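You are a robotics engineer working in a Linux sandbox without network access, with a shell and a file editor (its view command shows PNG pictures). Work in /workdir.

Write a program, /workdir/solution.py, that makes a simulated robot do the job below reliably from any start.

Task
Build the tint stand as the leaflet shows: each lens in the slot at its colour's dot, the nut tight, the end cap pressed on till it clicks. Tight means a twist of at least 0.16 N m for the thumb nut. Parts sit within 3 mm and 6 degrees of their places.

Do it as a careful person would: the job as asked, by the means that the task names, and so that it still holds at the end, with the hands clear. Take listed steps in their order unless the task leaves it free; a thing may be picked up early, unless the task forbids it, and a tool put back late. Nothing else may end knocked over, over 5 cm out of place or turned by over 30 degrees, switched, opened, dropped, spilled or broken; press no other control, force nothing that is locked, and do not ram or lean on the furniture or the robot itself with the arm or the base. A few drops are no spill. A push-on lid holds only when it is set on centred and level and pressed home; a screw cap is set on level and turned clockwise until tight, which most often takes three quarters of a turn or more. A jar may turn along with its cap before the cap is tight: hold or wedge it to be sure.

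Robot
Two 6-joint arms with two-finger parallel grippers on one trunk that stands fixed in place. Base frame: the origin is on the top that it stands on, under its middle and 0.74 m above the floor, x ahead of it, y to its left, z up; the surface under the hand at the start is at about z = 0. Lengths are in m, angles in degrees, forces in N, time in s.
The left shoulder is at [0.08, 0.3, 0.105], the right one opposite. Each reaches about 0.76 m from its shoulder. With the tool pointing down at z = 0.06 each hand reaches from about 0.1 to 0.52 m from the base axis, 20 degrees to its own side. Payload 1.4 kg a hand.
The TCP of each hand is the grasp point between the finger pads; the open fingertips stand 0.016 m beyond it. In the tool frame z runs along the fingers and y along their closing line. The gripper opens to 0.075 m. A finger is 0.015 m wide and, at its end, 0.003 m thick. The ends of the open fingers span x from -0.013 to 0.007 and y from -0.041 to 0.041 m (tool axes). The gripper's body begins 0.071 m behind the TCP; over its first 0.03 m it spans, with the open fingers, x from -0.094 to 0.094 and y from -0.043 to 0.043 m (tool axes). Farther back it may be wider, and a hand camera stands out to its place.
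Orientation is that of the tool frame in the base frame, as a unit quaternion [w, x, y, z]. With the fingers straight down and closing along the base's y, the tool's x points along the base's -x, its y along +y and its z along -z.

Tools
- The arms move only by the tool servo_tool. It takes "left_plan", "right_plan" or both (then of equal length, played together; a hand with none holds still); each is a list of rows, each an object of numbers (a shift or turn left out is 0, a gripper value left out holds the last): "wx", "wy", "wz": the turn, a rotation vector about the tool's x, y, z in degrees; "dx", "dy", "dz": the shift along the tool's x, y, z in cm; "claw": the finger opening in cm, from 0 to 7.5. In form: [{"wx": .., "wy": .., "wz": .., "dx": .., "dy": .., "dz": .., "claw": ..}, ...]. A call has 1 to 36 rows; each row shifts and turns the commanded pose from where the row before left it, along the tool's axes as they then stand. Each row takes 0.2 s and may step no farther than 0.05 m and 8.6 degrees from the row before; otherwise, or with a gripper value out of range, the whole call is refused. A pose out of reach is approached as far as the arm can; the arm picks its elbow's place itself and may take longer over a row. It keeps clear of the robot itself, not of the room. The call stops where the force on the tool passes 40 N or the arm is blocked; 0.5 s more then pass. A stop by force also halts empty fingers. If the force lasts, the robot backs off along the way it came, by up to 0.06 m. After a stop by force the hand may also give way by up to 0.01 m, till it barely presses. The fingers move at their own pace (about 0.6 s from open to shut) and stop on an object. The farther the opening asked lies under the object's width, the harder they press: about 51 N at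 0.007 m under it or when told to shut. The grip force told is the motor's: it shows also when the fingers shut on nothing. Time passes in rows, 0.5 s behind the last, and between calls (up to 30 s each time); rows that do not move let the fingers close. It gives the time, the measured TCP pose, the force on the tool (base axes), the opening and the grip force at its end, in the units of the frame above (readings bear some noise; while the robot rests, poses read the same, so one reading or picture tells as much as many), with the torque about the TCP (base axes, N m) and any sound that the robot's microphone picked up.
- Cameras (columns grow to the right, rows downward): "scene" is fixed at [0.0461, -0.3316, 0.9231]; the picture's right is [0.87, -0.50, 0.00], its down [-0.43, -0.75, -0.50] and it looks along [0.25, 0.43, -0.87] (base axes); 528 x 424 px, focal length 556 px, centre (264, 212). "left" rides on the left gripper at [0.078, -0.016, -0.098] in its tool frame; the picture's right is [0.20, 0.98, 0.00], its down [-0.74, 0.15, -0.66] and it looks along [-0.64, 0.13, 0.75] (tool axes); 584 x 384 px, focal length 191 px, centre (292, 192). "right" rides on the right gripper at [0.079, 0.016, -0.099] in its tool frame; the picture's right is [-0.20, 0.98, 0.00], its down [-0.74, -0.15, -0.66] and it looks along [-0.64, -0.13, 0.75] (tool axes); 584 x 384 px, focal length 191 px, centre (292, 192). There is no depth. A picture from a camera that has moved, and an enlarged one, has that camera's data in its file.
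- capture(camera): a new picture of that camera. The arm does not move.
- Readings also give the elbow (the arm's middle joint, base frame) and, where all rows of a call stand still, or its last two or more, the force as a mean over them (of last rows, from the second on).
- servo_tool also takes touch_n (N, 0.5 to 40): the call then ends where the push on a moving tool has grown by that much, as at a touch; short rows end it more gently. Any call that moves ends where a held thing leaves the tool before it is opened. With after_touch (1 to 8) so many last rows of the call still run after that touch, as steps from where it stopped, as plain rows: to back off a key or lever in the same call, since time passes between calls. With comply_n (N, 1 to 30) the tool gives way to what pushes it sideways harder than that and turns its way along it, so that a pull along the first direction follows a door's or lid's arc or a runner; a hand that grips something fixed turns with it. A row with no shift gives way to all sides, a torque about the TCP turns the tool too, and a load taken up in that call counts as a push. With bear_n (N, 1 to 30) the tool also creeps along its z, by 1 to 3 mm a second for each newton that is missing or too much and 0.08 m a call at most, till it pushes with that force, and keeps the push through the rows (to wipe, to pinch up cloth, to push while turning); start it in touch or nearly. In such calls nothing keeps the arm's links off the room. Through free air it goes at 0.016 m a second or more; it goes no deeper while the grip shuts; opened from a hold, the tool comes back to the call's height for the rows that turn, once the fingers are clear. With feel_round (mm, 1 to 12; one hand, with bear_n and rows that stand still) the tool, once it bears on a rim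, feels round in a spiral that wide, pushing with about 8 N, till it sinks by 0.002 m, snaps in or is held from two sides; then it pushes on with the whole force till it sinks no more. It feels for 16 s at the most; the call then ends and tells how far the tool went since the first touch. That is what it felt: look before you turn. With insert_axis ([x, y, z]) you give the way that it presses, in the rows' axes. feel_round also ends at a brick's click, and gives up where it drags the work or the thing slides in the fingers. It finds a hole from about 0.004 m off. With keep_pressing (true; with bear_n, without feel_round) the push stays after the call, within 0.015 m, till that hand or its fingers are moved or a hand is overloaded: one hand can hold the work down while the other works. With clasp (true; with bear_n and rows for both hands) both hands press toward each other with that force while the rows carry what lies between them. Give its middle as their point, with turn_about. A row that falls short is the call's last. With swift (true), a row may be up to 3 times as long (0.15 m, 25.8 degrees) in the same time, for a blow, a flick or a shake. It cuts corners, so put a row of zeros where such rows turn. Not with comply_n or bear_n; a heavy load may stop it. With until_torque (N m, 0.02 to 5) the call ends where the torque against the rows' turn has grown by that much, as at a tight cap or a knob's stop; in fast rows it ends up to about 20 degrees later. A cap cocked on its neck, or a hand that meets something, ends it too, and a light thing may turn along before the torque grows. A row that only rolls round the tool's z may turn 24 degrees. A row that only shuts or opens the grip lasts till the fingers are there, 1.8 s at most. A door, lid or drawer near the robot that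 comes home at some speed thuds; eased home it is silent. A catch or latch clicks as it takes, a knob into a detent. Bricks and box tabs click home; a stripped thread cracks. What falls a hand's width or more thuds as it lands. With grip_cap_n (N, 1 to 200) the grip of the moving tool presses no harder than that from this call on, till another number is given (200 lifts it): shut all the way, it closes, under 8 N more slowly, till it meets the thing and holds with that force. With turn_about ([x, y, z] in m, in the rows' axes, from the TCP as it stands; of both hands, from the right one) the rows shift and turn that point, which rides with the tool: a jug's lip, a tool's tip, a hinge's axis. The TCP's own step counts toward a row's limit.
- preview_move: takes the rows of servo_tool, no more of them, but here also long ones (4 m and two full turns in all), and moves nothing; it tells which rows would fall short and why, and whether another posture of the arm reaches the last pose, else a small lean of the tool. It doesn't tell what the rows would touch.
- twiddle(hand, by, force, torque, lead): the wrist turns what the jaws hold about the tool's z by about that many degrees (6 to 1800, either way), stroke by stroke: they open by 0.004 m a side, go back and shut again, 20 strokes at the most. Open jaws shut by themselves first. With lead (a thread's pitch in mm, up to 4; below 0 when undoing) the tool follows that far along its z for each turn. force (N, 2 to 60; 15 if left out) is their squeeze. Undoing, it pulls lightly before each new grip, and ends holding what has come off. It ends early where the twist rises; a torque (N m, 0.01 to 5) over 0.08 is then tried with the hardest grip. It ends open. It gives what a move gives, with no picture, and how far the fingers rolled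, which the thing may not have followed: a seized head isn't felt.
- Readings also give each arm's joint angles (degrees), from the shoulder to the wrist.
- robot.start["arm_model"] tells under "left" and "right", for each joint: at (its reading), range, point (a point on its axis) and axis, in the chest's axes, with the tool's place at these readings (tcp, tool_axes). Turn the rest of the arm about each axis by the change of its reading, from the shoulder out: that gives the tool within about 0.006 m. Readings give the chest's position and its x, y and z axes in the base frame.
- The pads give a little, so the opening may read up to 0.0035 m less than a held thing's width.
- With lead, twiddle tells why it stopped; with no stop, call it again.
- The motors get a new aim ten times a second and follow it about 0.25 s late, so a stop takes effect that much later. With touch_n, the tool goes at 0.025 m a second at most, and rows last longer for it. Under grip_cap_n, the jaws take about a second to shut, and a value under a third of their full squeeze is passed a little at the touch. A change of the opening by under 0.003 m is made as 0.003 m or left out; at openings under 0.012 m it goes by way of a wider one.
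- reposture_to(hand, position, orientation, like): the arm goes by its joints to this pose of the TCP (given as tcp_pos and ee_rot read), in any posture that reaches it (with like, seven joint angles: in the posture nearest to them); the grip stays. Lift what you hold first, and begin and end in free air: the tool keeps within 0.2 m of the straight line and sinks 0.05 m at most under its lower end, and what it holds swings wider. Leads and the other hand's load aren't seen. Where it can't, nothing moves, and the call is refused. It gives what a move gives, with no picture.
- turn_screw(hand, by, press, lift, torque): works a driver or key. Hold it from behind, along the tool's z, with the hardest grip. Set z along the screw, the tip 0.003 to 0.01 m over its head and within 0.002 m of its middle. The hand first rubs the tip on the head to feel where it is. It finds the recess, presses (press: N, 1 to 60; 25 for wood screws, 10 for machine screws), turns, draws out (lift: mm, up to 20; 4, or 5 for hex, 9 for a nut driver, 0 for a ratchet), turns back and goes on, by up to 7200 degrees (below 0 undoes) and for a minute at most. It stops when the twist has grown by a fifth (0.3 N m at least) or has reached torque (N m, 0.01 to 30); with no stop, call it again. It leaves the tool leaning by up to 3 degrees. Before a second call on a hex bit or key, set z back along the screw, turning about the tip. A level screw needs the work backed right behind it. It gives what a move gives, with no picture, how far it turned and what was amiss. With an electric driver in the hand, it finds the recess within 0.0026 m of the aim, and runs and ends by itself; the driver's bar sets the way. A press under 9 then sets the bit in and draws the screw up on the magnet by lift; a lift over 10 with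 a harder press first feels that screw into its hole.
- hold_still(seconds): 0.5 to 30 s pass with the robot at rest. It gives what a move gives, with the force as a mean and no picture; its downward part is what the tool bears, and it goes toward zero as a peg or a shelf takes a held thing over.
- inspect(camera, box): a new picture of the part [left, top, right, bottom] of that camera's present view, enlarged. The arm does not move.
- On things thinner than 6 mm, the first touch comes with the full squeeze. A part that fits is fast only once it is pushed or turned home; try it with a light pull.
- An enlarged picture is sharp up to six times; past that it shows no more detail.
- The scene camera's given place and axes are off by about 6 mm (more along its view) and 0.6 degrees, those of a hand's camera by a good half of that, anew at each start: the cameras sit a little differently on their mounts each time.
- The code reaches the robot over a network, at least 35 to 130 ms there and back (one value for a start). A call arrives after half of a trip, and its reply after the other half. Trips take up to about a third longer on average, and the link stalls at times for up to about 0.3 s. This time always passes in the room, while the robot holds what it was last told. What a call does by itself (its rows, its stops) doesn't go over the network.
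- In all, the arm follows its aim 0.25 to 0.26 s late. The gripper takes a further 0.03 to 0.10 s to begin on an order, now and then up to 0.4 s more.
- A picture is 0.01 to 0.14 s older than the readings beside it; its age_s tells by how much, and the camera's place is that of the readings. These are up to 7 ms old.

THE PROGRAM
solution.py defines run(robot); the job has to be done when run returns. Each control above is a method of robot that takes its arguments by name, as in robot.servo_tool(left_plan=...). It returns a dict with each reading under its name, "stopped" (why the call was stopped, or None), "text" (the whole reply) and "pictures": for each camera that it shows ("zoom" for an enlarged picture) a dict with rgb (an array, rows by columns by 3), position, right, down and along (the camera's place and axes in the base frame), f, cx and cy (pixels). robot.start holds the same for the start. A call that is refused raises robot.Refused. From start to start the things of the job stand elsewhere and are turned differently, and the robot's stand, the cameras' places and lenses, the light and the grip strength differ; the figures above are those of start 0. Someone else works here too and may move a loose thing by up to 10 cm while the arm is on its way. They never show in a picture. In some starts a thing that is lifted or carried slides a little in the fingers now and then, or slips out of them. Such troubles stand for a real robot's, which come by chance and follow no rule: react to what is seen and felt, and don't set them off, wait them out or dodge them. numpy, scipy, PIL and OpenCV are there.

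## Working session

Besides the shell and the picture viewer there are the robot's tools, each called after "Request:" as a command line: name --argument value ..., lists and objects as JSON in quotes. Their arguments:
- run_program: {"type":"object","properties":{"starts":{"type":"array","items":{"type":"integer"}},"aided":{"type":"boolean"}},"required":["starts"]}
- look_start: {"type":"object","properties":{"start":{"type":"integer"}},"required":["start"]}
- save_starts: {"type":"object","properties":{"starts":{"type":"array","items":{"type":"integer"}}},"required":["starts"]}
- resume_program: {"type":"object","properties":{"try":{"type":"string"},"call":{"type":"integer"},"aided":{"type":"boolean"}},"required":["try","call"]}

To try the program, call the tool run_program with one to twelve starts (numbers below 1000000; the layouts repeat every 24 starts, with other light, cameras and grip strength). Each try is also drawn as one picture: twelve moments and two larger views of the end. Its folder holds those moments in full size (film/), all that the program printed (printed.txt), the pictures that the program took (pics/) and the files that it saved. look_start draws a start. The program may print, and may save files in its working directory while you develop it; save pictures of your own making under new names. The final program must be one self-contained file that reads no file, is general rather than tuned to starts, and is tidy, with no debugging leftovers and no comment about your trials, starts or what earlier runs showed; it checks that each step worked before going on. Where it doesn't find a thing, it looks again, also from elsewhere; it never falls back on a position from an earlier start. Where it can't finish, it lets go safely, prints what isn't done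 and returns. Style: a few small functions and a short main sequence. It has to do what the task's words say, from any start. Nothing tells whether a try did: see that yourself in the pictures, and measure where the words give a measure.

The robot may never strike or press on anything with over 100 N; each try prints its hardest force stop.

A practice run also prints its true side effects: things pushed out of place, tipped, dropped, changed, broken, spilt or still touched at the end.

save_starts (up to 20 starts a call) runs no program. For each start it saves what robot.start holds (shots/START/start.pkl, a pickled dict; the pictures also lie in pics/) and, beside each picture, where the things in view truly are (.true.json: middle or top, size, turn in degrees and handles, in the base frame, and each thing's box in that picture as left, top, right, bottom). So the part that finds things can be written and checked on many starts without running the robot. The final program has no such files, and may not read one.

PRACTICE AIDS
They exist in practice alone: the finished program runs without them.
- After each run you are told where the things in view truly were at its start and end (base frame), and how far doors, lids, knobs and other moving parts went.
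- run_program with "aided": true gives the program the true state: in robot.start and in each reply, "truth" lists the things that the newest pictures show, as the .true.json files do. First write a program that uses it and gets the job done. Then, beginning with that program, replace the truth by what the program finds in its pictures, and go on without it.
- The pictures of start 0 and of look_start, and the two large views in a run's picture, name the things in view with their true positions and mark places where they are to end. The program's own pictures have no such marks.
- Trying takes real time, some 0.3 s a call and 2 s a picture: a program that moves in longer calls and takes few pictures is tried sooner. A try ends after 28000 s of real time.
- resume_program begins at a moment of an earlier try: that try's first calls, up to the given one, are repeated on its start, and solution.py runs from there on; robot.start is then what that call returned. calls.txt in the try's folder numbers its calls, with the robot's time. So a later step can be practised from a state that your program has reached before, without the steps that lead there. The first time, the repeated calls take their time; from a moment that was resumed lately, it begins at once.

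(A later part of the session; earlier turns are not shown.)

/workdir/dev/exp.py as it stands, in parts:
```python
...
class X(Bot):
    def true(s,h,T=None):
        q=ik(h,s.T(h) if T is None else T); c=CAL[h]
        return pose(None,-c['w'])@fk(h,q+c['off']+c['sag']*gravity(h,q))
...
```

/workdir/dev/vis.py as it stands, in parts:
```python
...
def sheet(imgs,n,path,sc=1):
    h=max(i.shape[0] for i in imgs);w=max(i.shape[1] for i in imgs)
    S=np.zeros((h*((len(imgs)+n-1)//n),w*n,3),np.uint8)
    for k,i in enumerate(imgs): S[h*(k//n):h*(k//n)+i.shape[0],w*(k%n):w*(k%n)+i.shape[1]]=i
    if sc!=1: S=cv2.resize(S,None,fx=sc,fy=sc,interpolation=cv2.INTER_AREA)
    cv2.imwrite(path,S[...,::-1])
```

```bash
cd /workdir; ls; ls dev runs shots
```

```text
dev
mont.py
pics
runs
shots
solution.py
start0
dev:
__pycache__
cal1.pkl
cal1.py
cal2.py
dims.py
exp.py
gen1.py
kin.py
mot.py
poses1.pkl
sv.py
vis.py

runs:
002_start1
003_start1
004_start0
005_start0
006_start9
007_start11
008_start11
009_start11
010_start11
011_start0
011_start2
011_start8
011_start9
012_start11
013_start1

shots:
0
1
10
11
2
3
4
5
6
7
8
9
```

```bash
cd /workdir; cat dev/kin.py dev/mot.py dev/exp.py
```

```text
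import numpy as np
from scipy.spatial.transform import Rotation as Rot
rad=np.radians; deg=np.degrees
def unit(v): v=np.asarray(v,float); return v/np.linalg.norm(v)
def rotv(w):
    w=np.asarray(w,float); a=np.linalg.norm(w)
    if a<1e-12: return np.eye(3)
    x,y,z=w/a; K=np.array([[0,-z,y],[z,0,-x],[-y,x,0]])
    return np.eye(3)+np.sin(a)*K+(1-np.cos(a))*K@K
def logr(R): return Rot.from_matrix(R).as_rotvec()
def pose(R=None,p=(0,0,0)):
    T=np.eye(4); T[:3,3]=p
    if R is not None: T[:3,:3]=R
    return T
def inv(T): return pose(T[:3,:3].T,-T[:3,:3].T@T[:3,3])
def rx(a): return rotv([rad(a),0,0])
def ry(a): return rotv([0,rad(a),0])
def rz(a): return rotv([0,0,rad(a)])
def grip_rot(az,tilt,side=0):
    """camera side looks along azimuth az; tilt>0 raises the camera (fingers point to az+180)"""
    return rz(az)@ry(180+tilt)@rx(side)
def read_pose(r,h):
    w,x,y,z=r[h+'_ee_rot']
    return pose(Rot.from_quat([x,y,z,w]).as_matrix(),r[h+'_tcp_pos'])
def cam_pose(p):
    R=np.c_[p['right'],p['down'],p['along']]
    u,_,v=np.linalg.svd(R)
    return pose(u@v,p['position'])
# canonical arm: joints q1 (yaw, + left), q2,q3,q4 pitch, q5, q6
L2=0.264; L3=0.25224; L4=0.074; TOOL=np.array([0.044,0,0.1667])
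TOOL=np.array([0.044,0,0.1662])
SIDE={'left':1,'right':-1}
LO=np.array([-148,-88,2,-88,-88,-118.]); HI=np.array([148,118,175,88,88,118.])
FLIP=ry(180)
def base(h): return np.array([0.06,0.3*SIDE[h],0.105])
def joints(r,h):
    a=r[h+'_joint angles']; s=SIDE[h]
    return np.array([-s*a[0],a[1],a[3],a[4],s*(a[5]-90),s*a[6]])
def chain(h,q):
    R1=rz(q[0]); sh=base(h)+R1@[0.02,0,0]
    el=sh+R1@ry(q[1])@[0,0,0.264]
    j4=el+R1@ry(q[1]+q[2]-90)@[0.245,0,0.06]
    R4=R1@ry(q[1]+q[2]+q[3]-180); wc=j4+R4@[0,0,-0.074]
    R5=R4@rx(q[4]); R=R5@rz(q[5])@FLIP
    pts=np.array([base(h),sh,el,j4,wc,wc]); ax=np.array([[0,0,1],R1[:,1],R1[:,1],R1[:,1],R4[:,0],R5[:,2]])
    return pose(R,wc+R@TOOL),pts,ax
def fk(h,q): return chain(h,q)[0]
def ik(h,T):
    wc=T[:3,3]-T[:3,:3]@TOOL-base(h)
    q1=deg(np.arctan2(wc[1],wc[0]))
    M=rz(-q1)@T[:3,:3]@FLIP
    q5=deg(np.arcsin(np.clip(-M[1,2],-1,1))); a=np.arctan2(M[0,2],M[2,2]); q6=deg(np.arctan2(M[1,0],M[1,1]))
    x=np.hypot(wc[0],wc[1])-0.02+0.074*np.sin(a); z=wc[2]+0.074*np.cos(a)
    d=np.hypot(x,z); l3=np.hypot(0.245,0.06)
    c=(d*d-0.264**2-l3**2)/(2*0.264*l3)
    if abs(c)>1: return None
    b=np.arccos(c)
    q2=deg(np.arctan2(x,z)-np.arctan2(l3*np.sin(b),0.264+l3*np.cos(b)))
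    q3=deg(b+np.arctan2(0.06,0.245))
    return np.array([q1,q2,q3,deg(a)+180-q2-q3,q5,q6])
def margin(q): return -99 if q is None else min((q-LO).min(),(HI-q).min())
def tool_rot(az,tilt,side=0):
    """tilt>0 raises the camera; az=0: camera toward the robot"""
    return rz(az)@ry(tilt)@rx(side)@FLIP
CAM={'left':pose(rotv(rad([-34.35,-27.98,74.70])),[0.0788,-0.016,-0.0995]),'right':pose(rotv(rad([-29.52,-36.25,96.84])),[0.0788,0.016,-0.0995])}
def gravity(h,q):
    T,P,A=chain(h,q)
    pts=[(P[1]+P[2])/2,(P[2]+P[3])/2,P[3],P[4],T[:3,:3]@[-0.04,0,-0.085]+T[:3,3]]; m=[1.4,1.0,0.45,0.4,0.7]; first=[1,2,3,4,5]
    return np.array([sum(np.cross(p-P[j],[0,0,-9.81*w])@A[j] for p,w,f in zip(pts,m,first) if f>=j) for j in range(6)])
from kin import *
import pickle
np.set_printoptions(precision=4,suppress=True,linewidth=170)
class Bot:
    def __init__(s,robot):
        s.robot=robot; s.r=robot.start; s.log=[]
        s.cmd={h:read_pose(s.r,h) for h in SIDE}
    def T(s,h): return read_pose(s.r,h)
    def q(s,h): return joints(s.r,h)
    def rows(s,h,poses,claw=None):
        out=[];T=s.cmd[h]
        for P in poses:
            D=inv(T)@P; w=deg(logr(D[:3,:3])); d=D[:3,3]*100
            row=dict(zip(['wx','wy','wz','dx','dy','dz'],map(float,np.r_[w,d])))
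            if claw is not None: row['claw']=claw*100
            out.append(row);T=P
        return out
    def play(s,h,poses,claw=None,**kw):
        for i in range(0,len(poses),36):
            part=poses[i:i+36]
            s.r=s.robot.servo_tool(**{h+'_plan':s.rows(h,part,claw)},**kw)
            if s.r['stopped'] or 'out of reach' in s.r['text']:
                print('  STOP',s.r['stopped'],[l for l in s.r['text'].split('\n') if 'reach' in l])
                s.cmd[h]=s.T(h); return False
            s.cmd[h]=part[-1]
        return True
    def line(s,h,T,step=0.04,turn=8,**kw):
        A=s.cmd[h]; w=logr(A[:3,:3].T@T[:3,:3]); d=T[:3,3]-A[:3,3]
        n=max(1,int(np.ceil(max(np.linalg.norm(d)/step,deg(np.linalg.norm(w))/turn))))
        return s.play(h,[pose(A[:3,:3]@rotv(w*k/n),A[:3,3]+d*k/n) for k in range(1,n+1)],**kw)
    def jmove(s,h,T,**kw):
        a=ik(h,s.cmd[h]);b=ik(h,T)
        assert margin(b)>0,(b,)
        n=1
        while True:
            P=[s.cmd[h]]+[fk(h,a+(b-a)*k/n) for k in range(1,n+1)]
            if all(np.linalg.norm(x[:3,3]-y[:3,3])<0.045 and deg(np.linalg.norm(logr(x[:3,:3].T@y[:3,:3])))<8.3 for x,y in zip(P,P[1:])): break
            n+=1
        return s.play(h,P[1:],**kw)
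    def grip(s,h,w,**kw):
        s.r=s.robot.servo_tool(**{h+'_plan':[{'claw':w*100}]},**kw); return s.r[h+'_grip_width']
    def pic(s,cam,box=None,tag=''):
        r=s.robot.capture(camera=cam) if box is None else s.robot.inspect(camera=cam,box=[float(b) for b in box])
        p=next(iter(r['pictures'].values()))
        p=dict(p,tag=tag,cam=cam,r={k:v for k,v in s.r.items() if k not in('pictures','text','arm_model')},cmd=dict(s.cmd),truth=r.get('truth'))
        s.log.append(p); return p
    def save(s): pickle.dump(s.log,open('log.pkl','wb'))
def proj(p,X):
    d=(np.asarray(X)-p['position'])@np.c_[p['right'],p['down'],p['along']]
    return d[...,:2]/d[...,2:]*p['f']+[p['cx'],p['cy']]
def box_at(p,X,rad_m):
    u=proj(p,X); h=rad_m*p['f']/((np.asarray(X)-p['position'])@p['along'])
    H,W=p['rgb'].shape[:2]; w=h*W/H
    return [max(0,u[0]-w),max(0,u[1]-h),min(W,u[0]+w),min(H,u[1]+h)]
def watchdog(sec):
    import threading,os,signal,sys
    def boom(*a): raise TimeoutError('watchdog')
    try: signal.signal(signal.SIGALRM,boom); signal.alarm(int(sec))
    except ValueError: print('no alarm')
    t=threading.Timer(sec+30,lambda:(sys.stdout.flush(),os._exit(3))); t.daemon=True; t.start()
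def view(C):
    return dict(position=C[:3,3],right=C[:3,0],down=C[:3,1],along=C[:3,2],f=190.8,cx=292,cy=192,rgb=np.zeros((384,584)))
from mot import *
CAL={'left':dict(off=np.array([0.71,-0.67,-1.39,-2.27,-0.75,1.72]),sag=np.array([0,0.03,0.48,0.69,0,0]),cam=pose(rotv(rad([.04,.1,-.1])),[.0028,.0061,.0004]),w=np.array([.0069,.0003,.0003])),
 'right':dict(off=np.array([-0.06,-0.03,-1.81,0.43,0.27,-0.71]),sag=np.array([0,0.02,0.33,0.79,0,0]),cam=pose(rotv(rad([-.13,-.03,.11])),[-.00273,.0024,-.0032]),w=np.array([.0002,-.0004,.0007]))}
class X(Bot):
    def true(s,h,T=None):
        q=ik(h,s.T(h) if T is None else T); c=CAL[h]
        return pose(None,-c['w'])@fk(h,q+c['off']+c['sag']*gravity(h,q))
    def want(s,h,T):
        c=CAL[h]; q=ik(h,pose(None,c['w'])@T)
        return fk(h,q-c['off']-c['sag']*gravity(h,q))
    def go(s,h,T,**k): return s.jmove(h,s.want(h,T),**k)
    def lin(s,h,T,**k): return s.line(h,s.want(h,T),**k)
    def fine(s,h,T,n=3):
        for i in range(n):
            E=inv(s.true(h))@T
            if np.linalg.norm(E[:3,3])<0.0007: break
            s.line(h,s.cmd[h]@pose(rotv(0.7*logr(E[:3,:3])),0.8*E[:3,3]))
    def say(s,h,tag):
        extra=[l for l in s.r['text'].split('\n') if not l.startswith(('left_','right_','time','chest')) and 'joints allow' not in l]
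        print(tag,'t',s.r['time'],'p',(s.true(h)[:3,3]*1000).round(1),'F',s.r[h+'_wrist_force'],'M',s.r[h+'_ft_torque'],'w',s.r[h+'_grip_width'],s.r[h+'_finger_force'],extra)
    def look(s,h,X,r): return s.pic(h,box_at(view(s.true(h)@CAM[h]@CAL[h]['cam']),X,r))
    def tru(s,*names):
        for t in s.log[-1]['truth']:
            if any(n in t['name'] for n in names): print('   ',t['name'],t['centre'],t['yaw'],t['tilt'],t['foot_top_z'])
    def hold(s,t=0.6): s.r=s.robot.hold_still(seconds=t)
def az_of(h,p): return deg(np.arctan2(p[1]-base(h)[1],p[0]-base(h)[0]))
def up(T,dz): return pose(None,[0,0,dz])@T
def at(R,X,off=(0,0,0)): return pose(R,np.array(X)-R@np.array(off))
```

```bash
cd /workdir; cat dev/vis.py dev/sv.py; cat mont.py
```

```text
from kin import *
import cv2
def pix(p,Xc): return Xc[...,:2]/np.maximum(Xc[...,2:],1e-4)*p['f']+[p['cx']-0.5,p['cy']-0.5]
def apply(T,X): return np.asarray(X)@T[:3,:3].T+T[:3,3]
def circle(r,z,n=48,c=(0,0),a0=0,a1=360):
    a=rad(a0+(a1-a0)*(np.arange(n)+0.5)/n)
    return np.c_[c[0]+r*np.cos(a),c[1]+r*np.sin(a),np.full(n,z),-np.sin(a),np.cos(a),np.zeros(n)]
def segment(A,B,n):
    A=np.array(A,float);B=np.array(B,float);t=(np.arange(n)+1)/(n+1)
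    return np.c_[A+(B-A)*t[:,None],np.tile(unit(B-A),(n,1))]
def moved(T,E): return np.c_[apply(T,E[:,:3]),E[:,3:6]@T[:3,:3].T]
def image(p,blur=0.8):
    k=('img',blur)
    if k not in p: p[k]=cv2.GaussianBlur(p['rgb'].astype(np.float32),(0,0),blur)
    return p[k]
def sample(img,U):
    s=U.shape[:-1]; U=U.reshape(-1,2).astype(np.float32); n=len(U)
    U=np.r_[U,np.zeros((-n%512,2),np.float32)].reshape(-1,512,2)
    out=cv2.remap(img,U,None,cv2.INTER_LINEAR,borderMode=cv2.BORDER_REPLICATE)
    return out.reshape((-1,)+img.shape[2:])[:n].reshape(s+img.shape[2:])
def normals(p,Ec):
    u=pix(p,Ec[:,:3]); t=pix(p,Ec[:,:3]+1e-5*Ec[:,3:6])-u
    t/=np.linalg.norm(t,axis=1,keepdims=True)+1e-12
    return u,np.c_[t[:,1],-t[:,0]]
def find_edges(p,u,n,reach):
    s=np.arange(-reach-1,reach+1.01,0.5)
    t=np.c_[-n[:,1],n[:,0]]
    img=image(p)
    prof=sum(sample(img,u[:,None]+s[None,:,None]*n[:,None]+k*t[:,None]) for k in(-1,0,1))/3
    g=np.linalg.norm(prof[:,2:]-prof[:,:-2],axis=2); s=s[1:-1]
    peak=(g[:,1:-1]>=g[:,:-2])&(g[:,1:-1]>g[:,2:])
    score=np.where(peak,np.sqrt(g[:,1:-1])*np.exp(-0.5*(s[1:-1]/reach)**2),0)
    j=score.argmax(1)+1; i=np.arange(len(u))
    a,b,c=g[i,j-1],g[i,j],g[i,j+1]
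    d=s[j]+0.25*(a-c)/np.minimum(a-2*b+c,-1e-6)
    H,W=img.shape[:2]
    ok=(score.max(1)>0)&(u[:,0]>2)&(u[:,0]<W-3)&(u[:,1]>2)&(u[:,1]<H-3)
    return np.where(ok,d,0),np.where(ok,b,0)
def overlay(p,Ec,scale=2,col=(0,255,0),img=None):
    if img is None: img=cv2.resize(p['rgb'],None,fx=scale,fy=scale,interpolation=cv2.INTER_CUBIC)
    for u in pix(p,Ec[:,:3]):
        if np.all(abs(u)<5000): cv2.circle(img,tuple(((u+.5)*scale-.5).round().astype(int).tolist()),1,col,-1)
    return img
def sheet(imgs,n,path,sc=1):
    h=max(i.shape[0] for i in imgs);w=max(i.shape[1] for i in imgs)
    S=np.zeros((h*((len(imgs)+n-1)//n),w*n,3),np.uint8)
    for k,i in enumerate(imgs): S[h*(k//n):h*(k//n)+i.shape[0],w*(k%n):w*(k%n)+i.shape[1]]=i
    if sc!=1: S=cv2.resize(S,None,fx=sc,fy=sc,interpolation=cv2.INTER_AREA)
    cv2.imwrite(path,S[...,::-1])
from mot import *
def survey_q(h):
    s=SIDE[h]
    return [np.array([s*a,b,c,d,s*e,s*f]) for a,b,c,d,e,f in [(-5,-12,86,84,35,-105),(50,-12,86,84,-35,105),(-5,-12,86,84,-35,105)]]
if __name__=='__main__':
    for h in SIDE:
        for q in survey_q(h):
            T=fk(h,q);C=T@CAM[h];print(h,T[:3,3],C[:3,3],C[:3,2],C[:3,1])
import sys,glob
from PIL import Image, ImageDraw
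out=sys.argv[1]; n=int(sys.argv[2]); sc=float(sys.argv[3]); fs=sys.argv[4:]
ims=[Image.open(f).convert('RGB') for f in fs]
w=int(max(m.width for m in ims)*sc); h=int(max(m.height for m in ims)*sc)
W=Image.new('RGB',(w*n,h*((len(ims)+n-1)//n)))
for i,m in enumerate(ims):
    m=m.resize((int(m.width*sc),int(m.height*sc)),Image.LANCZOS)
    ImageDraw.Draw(m).text((2,2),fs[i].split('/')[-1][:-4],fill=(255,255,0))
    W.paste(m,(w*(i%n),h*(i//n)))
W.save(out)
```

```bash
cd /workdir; cat dev/cal2.py; echo ------; cat dev/dims.py; echo; cat shots/3/pics/000_scene.true.json | head -60; ls start0/pics runs/011_start0 runs/011_start0/pics
```

```text
from kin import *
import pickle
from scipy.optimize import least_squares
np.set_printoptions(precision=2,suppress=True,linewidth=170)
R=pickle.load(open('cal1.pkl','rb'))
for h in SIDE:
    D=[r for r in R if r['h']==h]
    for r in D:
        r['q']=ik(h,r['read']@inv(CAM[h])); r['g']=gravity(h,r['q'])
        r['s']=np.tanh((ik(h,r['cmd'])-r['q'])/0.1)
    for i,r in enumerate(D): r['dir']=np.sign(r['q']-D[i-1]['q'])
    for mode in ['off','off+sag','off+sag+dir','off+sag+sgn','all']:
        def f(x,pr=True):
            out=[]
            for r in D:
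                q=r['q']+x[:6]
                if mode!='off': q=q+x[6:12]*r['g']
                if 'dir' in mode or mode=='all': q=q+x[21:27]*r['dir']
                if 'sgn' in mode or mode=='all': q=q+x[27:33]*np.tanh(r['g']/0.05)
                C=fk(h,q)@CAM[h]@pose(rotv(rad(x[15:18])),x[12:15]/1000)
                E=inv(C)@pose(None,[x[18]/1000,x[19]/1000,x[20]/1000])@r['true']
                out+=[np.r_[E[:3,3]*1000,deg(logr(E[:3,:3]))*4]]
            if not pr: return np.array(out)
            return np.r_[np.ravel(out),x[:6]/4,x[6:12]/2,x[12:15]/6,x[15:18]/.7,x[18:21]/1,x[21:]/1]
        x=least_squares(f,np.zeros(33)).x
        e=f(x,False); print(h,mode,'rms',np.sqrt((e**2).mean(0))/[1,1,1,4,4,4],'\n   off',x[:6],'sag',x[6:12],'cam',x[12:18],'w',x[18:21],x[21:] if mode.count('+')!=1 and mode!='off' else '')
print(D[0]['g'],D[0]['q'])
------
from vis import *
from exp import CAL,gravity
import pickle,sys
from scipy.optimize import least_squares
np.set_printoptions(precision=2,suppress=True,linewidth=170)
L=pickle.load(open('/workdir/runs/012_start11/log.pkl','rb'))
def truecam(p):
    h=p['cam'];c=CAL[h];q=ik(h,cam_pose(p)@inv(CAM[h]))
    return pose(None,-c['w'])@fk(h,q+c['off']+c['sag']*gravity(h,q))@CAM[h]@c['cam']
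def cyl(d,eye,a0=None):
    r,h,ri,c=d; az=deg(np.arctan2(eye[1],eye[0])); dist=np.hypot(eye[0],eye[1])
    E=[circle(r-c,h,30),circle(ri,h,16)]
    if dist>0.04:
        a=deg(np.arccos(r/dist))
        E+=[circle(r,0,14,a0=az-a,a1=az+a)]+[segment(rz(az+s*a)@[r,0,0],rz(az+s*a)@[r,0,h-c],6) for s in(1,-1)]
    return np.vstack(E)
ims=[]
for name,X,d in [('cap',[0.335,-0.307],[.009,.018,.006,.003]),('nut',[0.342,-0.368],[.0143,.015,.0048,0]),('collar',[0.562,-0.278],[.02,.014,.0065,0]),('spacer',[0.379,-0.09],[.0105,.028,.0066,0]),('drum',[0.431,0.095],[.018,.026,.0066,0])]:
    P=[p for p in L if p['tag']==name]; Cs=[truecam(p) for p in P]; d=np.array(d); xy=np.tile(X,(len(P),1))*1.
    def E(x,i):
        T=pose(None,[x[3+2*i],x[4+2*i],0]); return moved(inv(Cs[i])@T,cyl([x[0],x[1],x[0]-d[3] if name=='cap' else x[2],d[3] if name!='cap' else x[2]/2],apply(inv(T),Cs[i][:3,3])))
    x=np.r_[d[:3],xy.ravel()]
    for k,r in enumerate([25,25,15,10,6,3,3]):
        F=[]
        for i,p in enumerate(P):
            u,n=normals(p,E(x,i)); dd,g=find_edges(p,u,n,r); F.append((u+n*dd[:,None],n,np.minimum(g/4,1)))
        x0=x.copy()
        x=least_squares(lambda x:np.concatenate([w*((pix(p,E(x,i)[:,:3])-t)*n).sum(1) for i,(p,(t,n,w)) in enumerate(zip(P,F))]+[(x-x0)[:3]*(1e5 if k<2 else 1e2)]),x,loss='soft_l1',f_scale=r/6,x_scale=1e-3).x
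    print(name,x*1000)
    ims+=[overlay(p,E(x,i),1)[40:340,140:440] for i,p in enumerate(P)]
# fingers: back-project silhouettes on plane x=0.006
for p in [p for p in L if p['tag']=='fingers']:
    h=p['cam'];C=CAM[h]@CAL[h]['cam']
    g=cv2.GaussianBlur(p['rgb'],(0,0),1).astype(float).max(2); m=(g<62).astype(np.uint8)
    k,lb,st,_=cv2.connectedComponentsWithStats(cv2.morphologyEx(m,cv2.MORPH_OPEN,np.ones((3,3))))
    for i in np.argsort(-st[1:,4])[:2]+1:
        cn=cv2.findContours((lb==i).astype(np.uint8),cv2.RETR_EXTERNAL,cv2.CHAIN_APPROX_NONE)[0][0]; u=cv2.approxPolyDP(cn,1.5,True)[:,0]+0.5
        dd=np.c_[(u-[p['cx'],p['cy']])/p['f'],np.ones(len(u))]@C[:3,:3].T; X=C[:3,3]+dd*((0.006-C[0,3])/dd[:,:1])
        print(h,p['r'][h+'_grip_width'],(X[:,1:]*1000).round(1).tolist())
sheet(ims,7,'/workdir/pics/m2.png',0.8)

{"time_s": 0.0, "things": [{"name": "spindle base", "centre": [0.295, -0.071, 0.1], "size": [0.12, 0.12, 0.199], "yaw": -3.0, "tilt": 0, "foot_top_z": [0.0, 0.199], "box": [271, 167, 320, 253]}, {"name": "foot collar", "centre": [0.319, -0.29, 0.007], "size": [0.04, 0.04, 0.014], "yaw": -61.0, "tilt": 0, "foot_top_z": [0.0, 0.014], "box": [336, 195, 351, 206]}, {"name": "sample lens", "centre": [0.548, -0.361, 0.031], "size": [0.042, 0.004, 0.05], "yaw": -77.0, "tilt": 0, "foot_top_z": [0.006, 0.057], "box": [295, 149, 303, 163]}, {"name": "sample lens", "centre": [0.413, 0.236, 0.031], "size": [0.042, 0.004, 0.05], "yaw": -91.0, "tilt": 0, "foot_top_z": [0.006, 0.057], "box": [157, 251, 173, 269]}, {"name": "sample lens", "centre": [0.488, -0.316, 0.031], "size": [0.042, 0.004, 0.05], "yaw": -77.0, "tilt": 0, "foot_top_z": [0.006, 0.057], "box": [300, 160, 308, 175]}, {"name": "sample lens", "centre": [0.463, 0.293, 0.031], "size": [0.042, 0.004, 0.05],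 "yaw": -91.0, "tilt": 0, "foot_top_z": [0.006, 0.057], "box": [123, 252, 140, 270]}, {"name": "sample lens", "centre": [0.521, -0.248, 0.031], "size": [0.042, 0.004, 0.05], "yaw": -77.0, "tilt": 0, "foot_top_z": [0.006, 0.057], "box": [275, 164, 284, 179]}, {"name": "sample lens", "centre": [0.416, 0.352, 0.031], "size": [0.042, 0.004, 0.05], "yaw": -91.0, "tilt": 0, "foot_top_z": [0.006, 0.057], "box": [112, 273, 130, 292]}, {"name": "sample lens", "centre": [0.501, -0.372, 0.031], "size": [0.042, 0.004, 0.05], "yaw": -77.0, "tilt": 0, "foot_top_z": [0.006, 0.057], "box": [309, 156, 317, 167]}, {"name": "sample lens", "centre": [0.464, 0.351, 0.031], "size": [0.042, 0.004, 0.05], "yaw": -91.0, "tilt": 0, "foot_top_z": [0.006, 0.057], "box": [100, 263, 118, 282]}, {"name": "large tier", "centre": [0.259, 0.164, 0.015], "size": [0.156, 0.156, 0.03], "yaw": -15.0, "tilt": 0, "foot_top_z": [0.0, 0.03], "box": [200, 262, 271, 310]}, {"name": "sample lens", "centre": [0.474, -0.259, 0.031], "size": [0.042, 0.004, 0.05], "yaw": -77.0, "tilt": 0, "foot_top_z": [0.006, 0.057], "box": [290, 168, 296, 183]}, {"name": "sample lens", "centre": [0.415, 0.294, 0.031], "size": [0.042, 0.004, 0.05], "yaw": -91.0, "tilt": 0, "foot_top_z": [0.006, 0.057], "box": [135, 262, 152, 280]}, {"name": "sample lens", "centre": [0.461, 0.235, 0.031], "size": [0.042, 0.004, 0.05], "yaw": -91.0, "tilt": 0, "foot_top_z": [0.006, 0.057], "box": [145, 242, 161, 259]}, {"name": "sample lens", "centre": [0.534, -0.304, 0.031], "size": [0.042, 0.004, 0.05], "yaw": -77.0, "tilt": 0, "foot_top_z": [0.006, 0.057], "box": [285, 156, 294, 171]}, {"name": "small tier", "centre": [0.184, -0.31, 0.015], "size": [0.096, 0.096, 0.03], "yaw": 13.0, "tilt": 0, "foot_top_z": [0.0, 0.03], "box": [370, 205, 408, 229]}]}runs/011_start0:
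calls.txt
film
film.png
log.pkl
pics
printed.txt
solution.py

runs/011_start0/pics:
000_left.json
000_left.png
000_right.json
000_right.png
000_scene.json
000_scene.png
005_left.json
005_left.png
008_left.json
008_left.png
010_left.json
010_left.png
014_right.json
014_right.png
017_right.json
017_right.png
019_right.json
019_right.png
022_scene.json
022_scene.png

start0/pics:
000_left.json
000_left.png
000_right.json
000_right.png
000_scene.json
000_scene.png
```

View /workdir/start0/pics/000_scene.png

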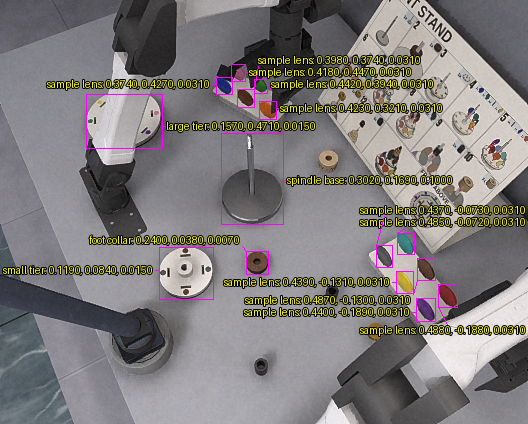

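```bash
cd /workdir; cat > /tmp/s.py <<'E'
import sys,pickle; sys.path.insert(0,'dev')
from vis import *
L=pickle.load(open('runs/011_start0/log.pkl','rb'))
print([(p['tag'],p['cam']) for p in L])
sheet([p['rgb'] for p in L if p['cam']!='scene'],3,'pics/m2.png')
L=pickle.load(open('runs/012_start11/log.pkl','rb'))
print([(p['tag'],p['cam'],round(p['f'])) for p in L])
sheet([p['rgb'] for p in L if p['cam']!='scene'],6,'pics/m3.png',0.5)
E
python /tmp/s.py; cat runs/011_start0/solution.py
```

```text
[('survey', 'left'), ('survey', 'left'), ('survey', 'left'), ('survey', 'right'), ('survey', 'right'), ('survey', 'right'), ('', 'scene')]
[('fingers', 'right', 619), ('fingers', 'left', 619), ('cap', 'right', 1250), ('cap', 'right', 1223), ('nut', 'right', 1238), ('nut', 'right', 1214), ('collar', 'right', 1190), ('spacer', 'right', 1204), ('drum', 'left', 1066), ('lens', 'right', 722), ('heldlens', 'right', 1357), ('side', 'left', 1124), ('side', 'left', 420), ('side', 'left', 410)]
import sys,time; sys.path.insert(0,'/workdir/dev')
from sv import *
def run(robot):
    watchdog(200); t=time.time(); print('start',t%1000)
    b=Bot(robot)
    try:
        for h in SIDE:
            p=b.T(h)[:3,3]; a=deg(np.arctan2(*(p-base(h))[1::-1]))
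            b.jmove(h,pose(tool_rot(a,-30),[p[0],p[1],0.28]),claw=0)
        for h in SIDE:
            for q in survey_q(h):
                b.jmove(h,fk(h,q)); b.pic(h,tag='survey')
            b.jmove(h,fk(h,np.array([SIDE[h]*35,-12,86,84,0,0])))
        b.pic('scene')
    finally: b.save()
    print('end',time.time()%1000)
```

View /workdir/pics/m2.png

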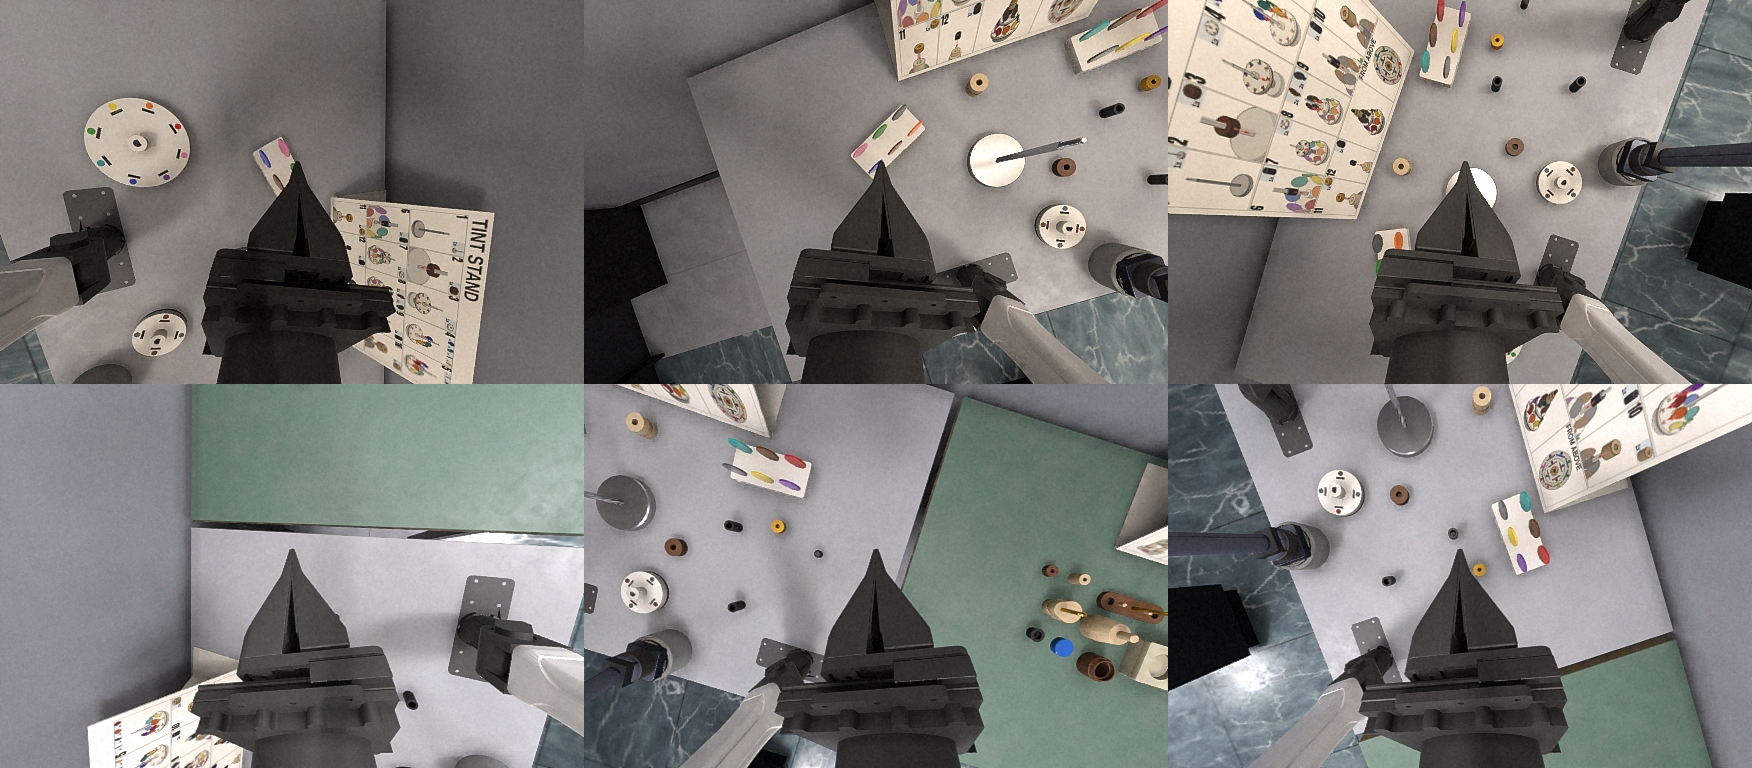

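View /workdir/pics/m3.png

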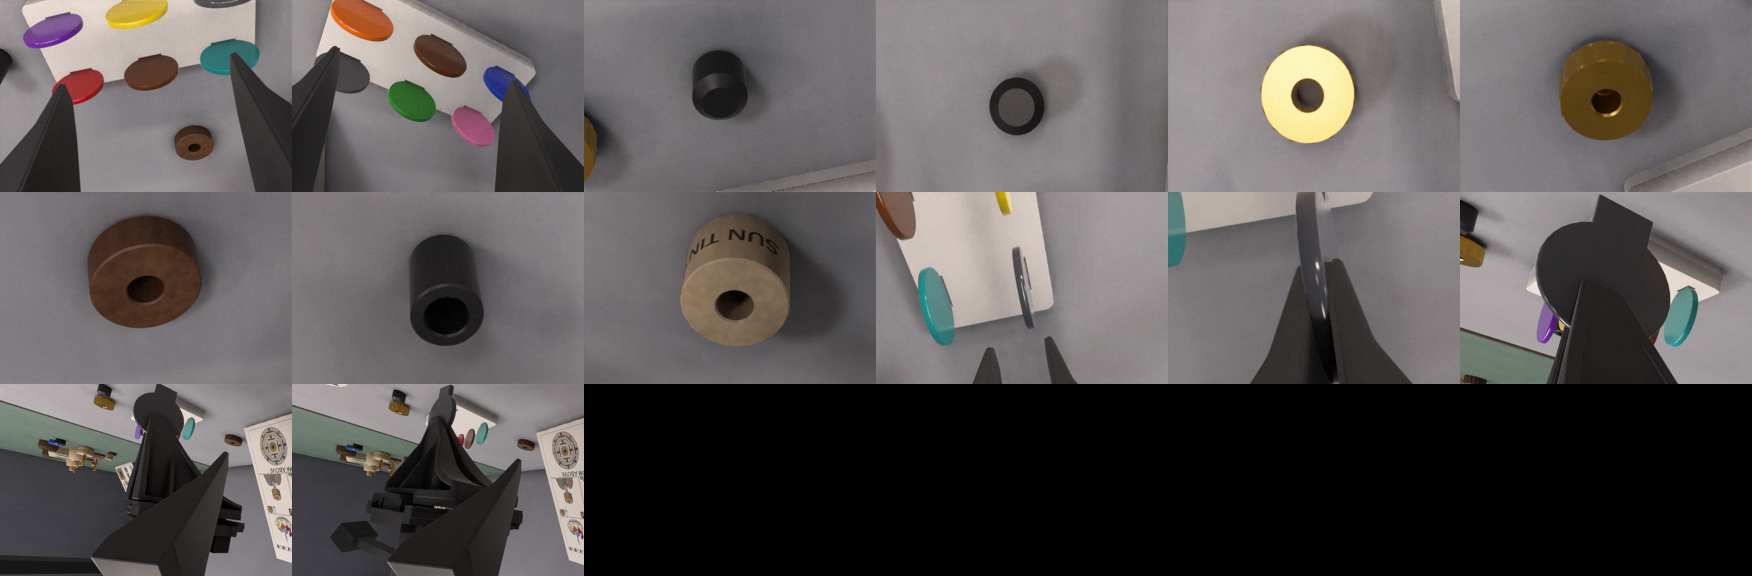

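```bash
cd /workdir; python - <<'E'
import json,glob
seen={}
for f in glob.glob('shots/11/pics/*.true.json'):
    for t in json.load(open(f))['things']: seen[(t['name'],tuple(t['centre']))]=t
for k,t in sorted(seen.items()): print(t['name'],t['centre'],t['size'],t['yaw'])
E
cat runs/010_start11/solution.py; cat runs/010_start11/printed.txt | cut -c1-260 | head -50; ls runs/010_start11/pics | grep png
```

```text
foot collar [0.562, -0.278, 0.007] [0.04, 0.04, 0.014] 144.0
large tier [0.216, 0.155, 0.015] [0.156, 0.156, 0.03] -27.0
sample lens [0.399, -0.359, 0.031] [0.042, 0.004, 0.05] -90.0
sample lens [0.399, -0.301, 0.031] [0.042, 0.004, 0.05] -90.0
sample lens [0.399, -0.243, 0.031] [0.042, 0.004, 0.05] -90.0
sample lens [0.422, 0.254, 0.031] [0.042, 0.004, 0.05] -103.0
sample lens [0.436, 0.31, 0.031] [0.042, 0.004, 0.05] -103.0
sample lens [0.447, -0.359, 0.031] [0.042, 0.004, 0.05] -90.0
sample lens [0.447, -0.301, 0.031] [0.042, 0.004, 0.05] -90.0
sample lens [0.447, -0.243, 0.031] [0.042, 0.004, 0.05] -90.0
sample lens [0.449, 0.367, 0.031] [0.042, 0.004, 0.05] -103.0
sample lens [0.469, 0.243, 0.031] [0.042, 0.004, 0.05] -103.0
sample lens [0.482, 0.299, 0.031] [0.042, 0.004, 0.05] -103.0
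sample lens [0.496, 0.356, 0.031] [0.042, 0.004, 0.05] -103.0
small tier [0.23, -0.33, 0.015] [0.096, 0.096, 0.03] -124.0
spindle base [0.198, -0.064, 0.1] [0.12, 0.12, 0.199] 13.0
import sys; sys.path.insert(0,'/workdir/dev')
from exp import *
def run(robot):
    watchdog(400)
    b=X(robot); sc=robot.start['pictures']['scene']; h='right'
    S=np.array([0.198,-0.064,0]); off=(-0.003,0,0.008)
    try:
        P=np.array([0.342,-0.368,0.011]); G=at(tool_rot(az_of(h,P),-12),P,off)
        b.lin(h,up(G,0.12),claw=0.05); b.lin(h,up(G,0.04)); b.fine(h,up(G,0.04)); b.look(h,P,0.08); b.tru('nut','cap')
        b.lin(h,G,step=0.015); b.fine(h,G); b.say(h,'at'); b.grip(h,0,grip_cap_n=20); b.say(h,'grip')
        b.lin(h,up(G,0.12)); R=tool_rot(az_of(h,S),-12)
        b.go(h,at(R,[0.21,-0.12,0.214],off))
        G=at(R,S+[0,0,0.214],off); b.go(h,G); b.fine(h,G); b.look(h,S+[0,0,0.2],0.03); b.tru('nut','cap'); b.say(h,'over')
        for i in range(5):
            b.line(h,up(b.cmd[h],-0.003)); b.say(h,'down')
        b.look(h,S+[0,0,0.2],0.03); b.tru('nut')
        for i in range(3):
            b.r=robot.twiddle(hand=h,by=360,lead=1.25); b.say(h,'tw'); b.cmd[h]=b.T(h)
            b.look(h,S+[0,0,0.2],0.03); b.tru('nut','spindle')
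    finally: b.save()
at t 8.4 p [ 338.5 -367.4   17.4] F [3.6, 0.0, -0.6] M [0.0, -0.01, 0.0] w 0.05 0.0 []
grip t 10.8 p [ 338.3 -367.1   17.9] F [1.9, 0.3, 1.1] M [0.03, -0.02, 0.01] w 0.0282 16.0 []
over t 18.8 p [197.1 -67.1 221.5] F [1.0, 3.7, 2.8] M [0.01, 0.01, -0.01] w 0.0282 16.1 []
down t 19.9 p [196.5 -68.1 219.1] F [0.4, 3.0, 4.6] M [-0.01, 0.02, -0.01] w 0.0282 16.2 []
down t 20.9 p [196.7 -68.4 218.4] F [-0.1, 2.5, 11.0] M [-0.06, 0.01, -0.03] w 0.0282 16.2 []
down t 21.6 p [196.2 -69.2 216.2] F [1.0, 2.1, 12.2] M [0.0, 0.1, 0.04] w 0.0284 18.1 []
down t 22.9 p [194.8 -69.5 214.2] F [-1.2, -0.8, 16.6] M [0.02, 0.0, 0.0] w 0.028 15.7 []
down t 23.9 p [192.8 -71.5 208.8] F [-2.2, -1.8, 10.3] M [0.12, -0.05, 0.02] w 0.0266 15.7 []
tw t 67.2 p [197.5 -65.  206.9] F [-0.3, -2.0, 0.3] M [-0.18, 0.05, 0.01] w 0.0086 35.8 ['heard: thud', 'fingers rolled: 281.0', 'strokes: 4', 'stopped: the grip shut on nothing']
    spindle base [0.198, -0.064, 0.1] 13.0 0 [0.0, 0.199]
tw t 184.5 p [200.2 -70.3 179.7] F [-2.3, -0.7, -2.4] M [0.0, -0.04, 0.06] w 0.075 0.1 ['fingers rolled: 360.0', 'strokes: 8']
    spindle base [0.214, -0.064, 0.1] -6.0 0 [0.0, 0.199]
tw t 235.9 p [209.7 -52.1 186.8] F [3.1, 0.7, 2.2] M [-0.22, 0.23, 0.07] w 0.0096 16.2 ['fingers rolled: 21.0', 'strokes: 3', 'stopped: the arm has no room for the strokes']
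    spindle base [0.217, -0.064, 0.1] -9.0 0 [0.0, 0.2]
000_left.png
000_right.png
000_scene.png
006_zoom.png
021_zoom.png
028_zoom.png
031_zoom.png
034_zoom.png
037_zoom.png
```

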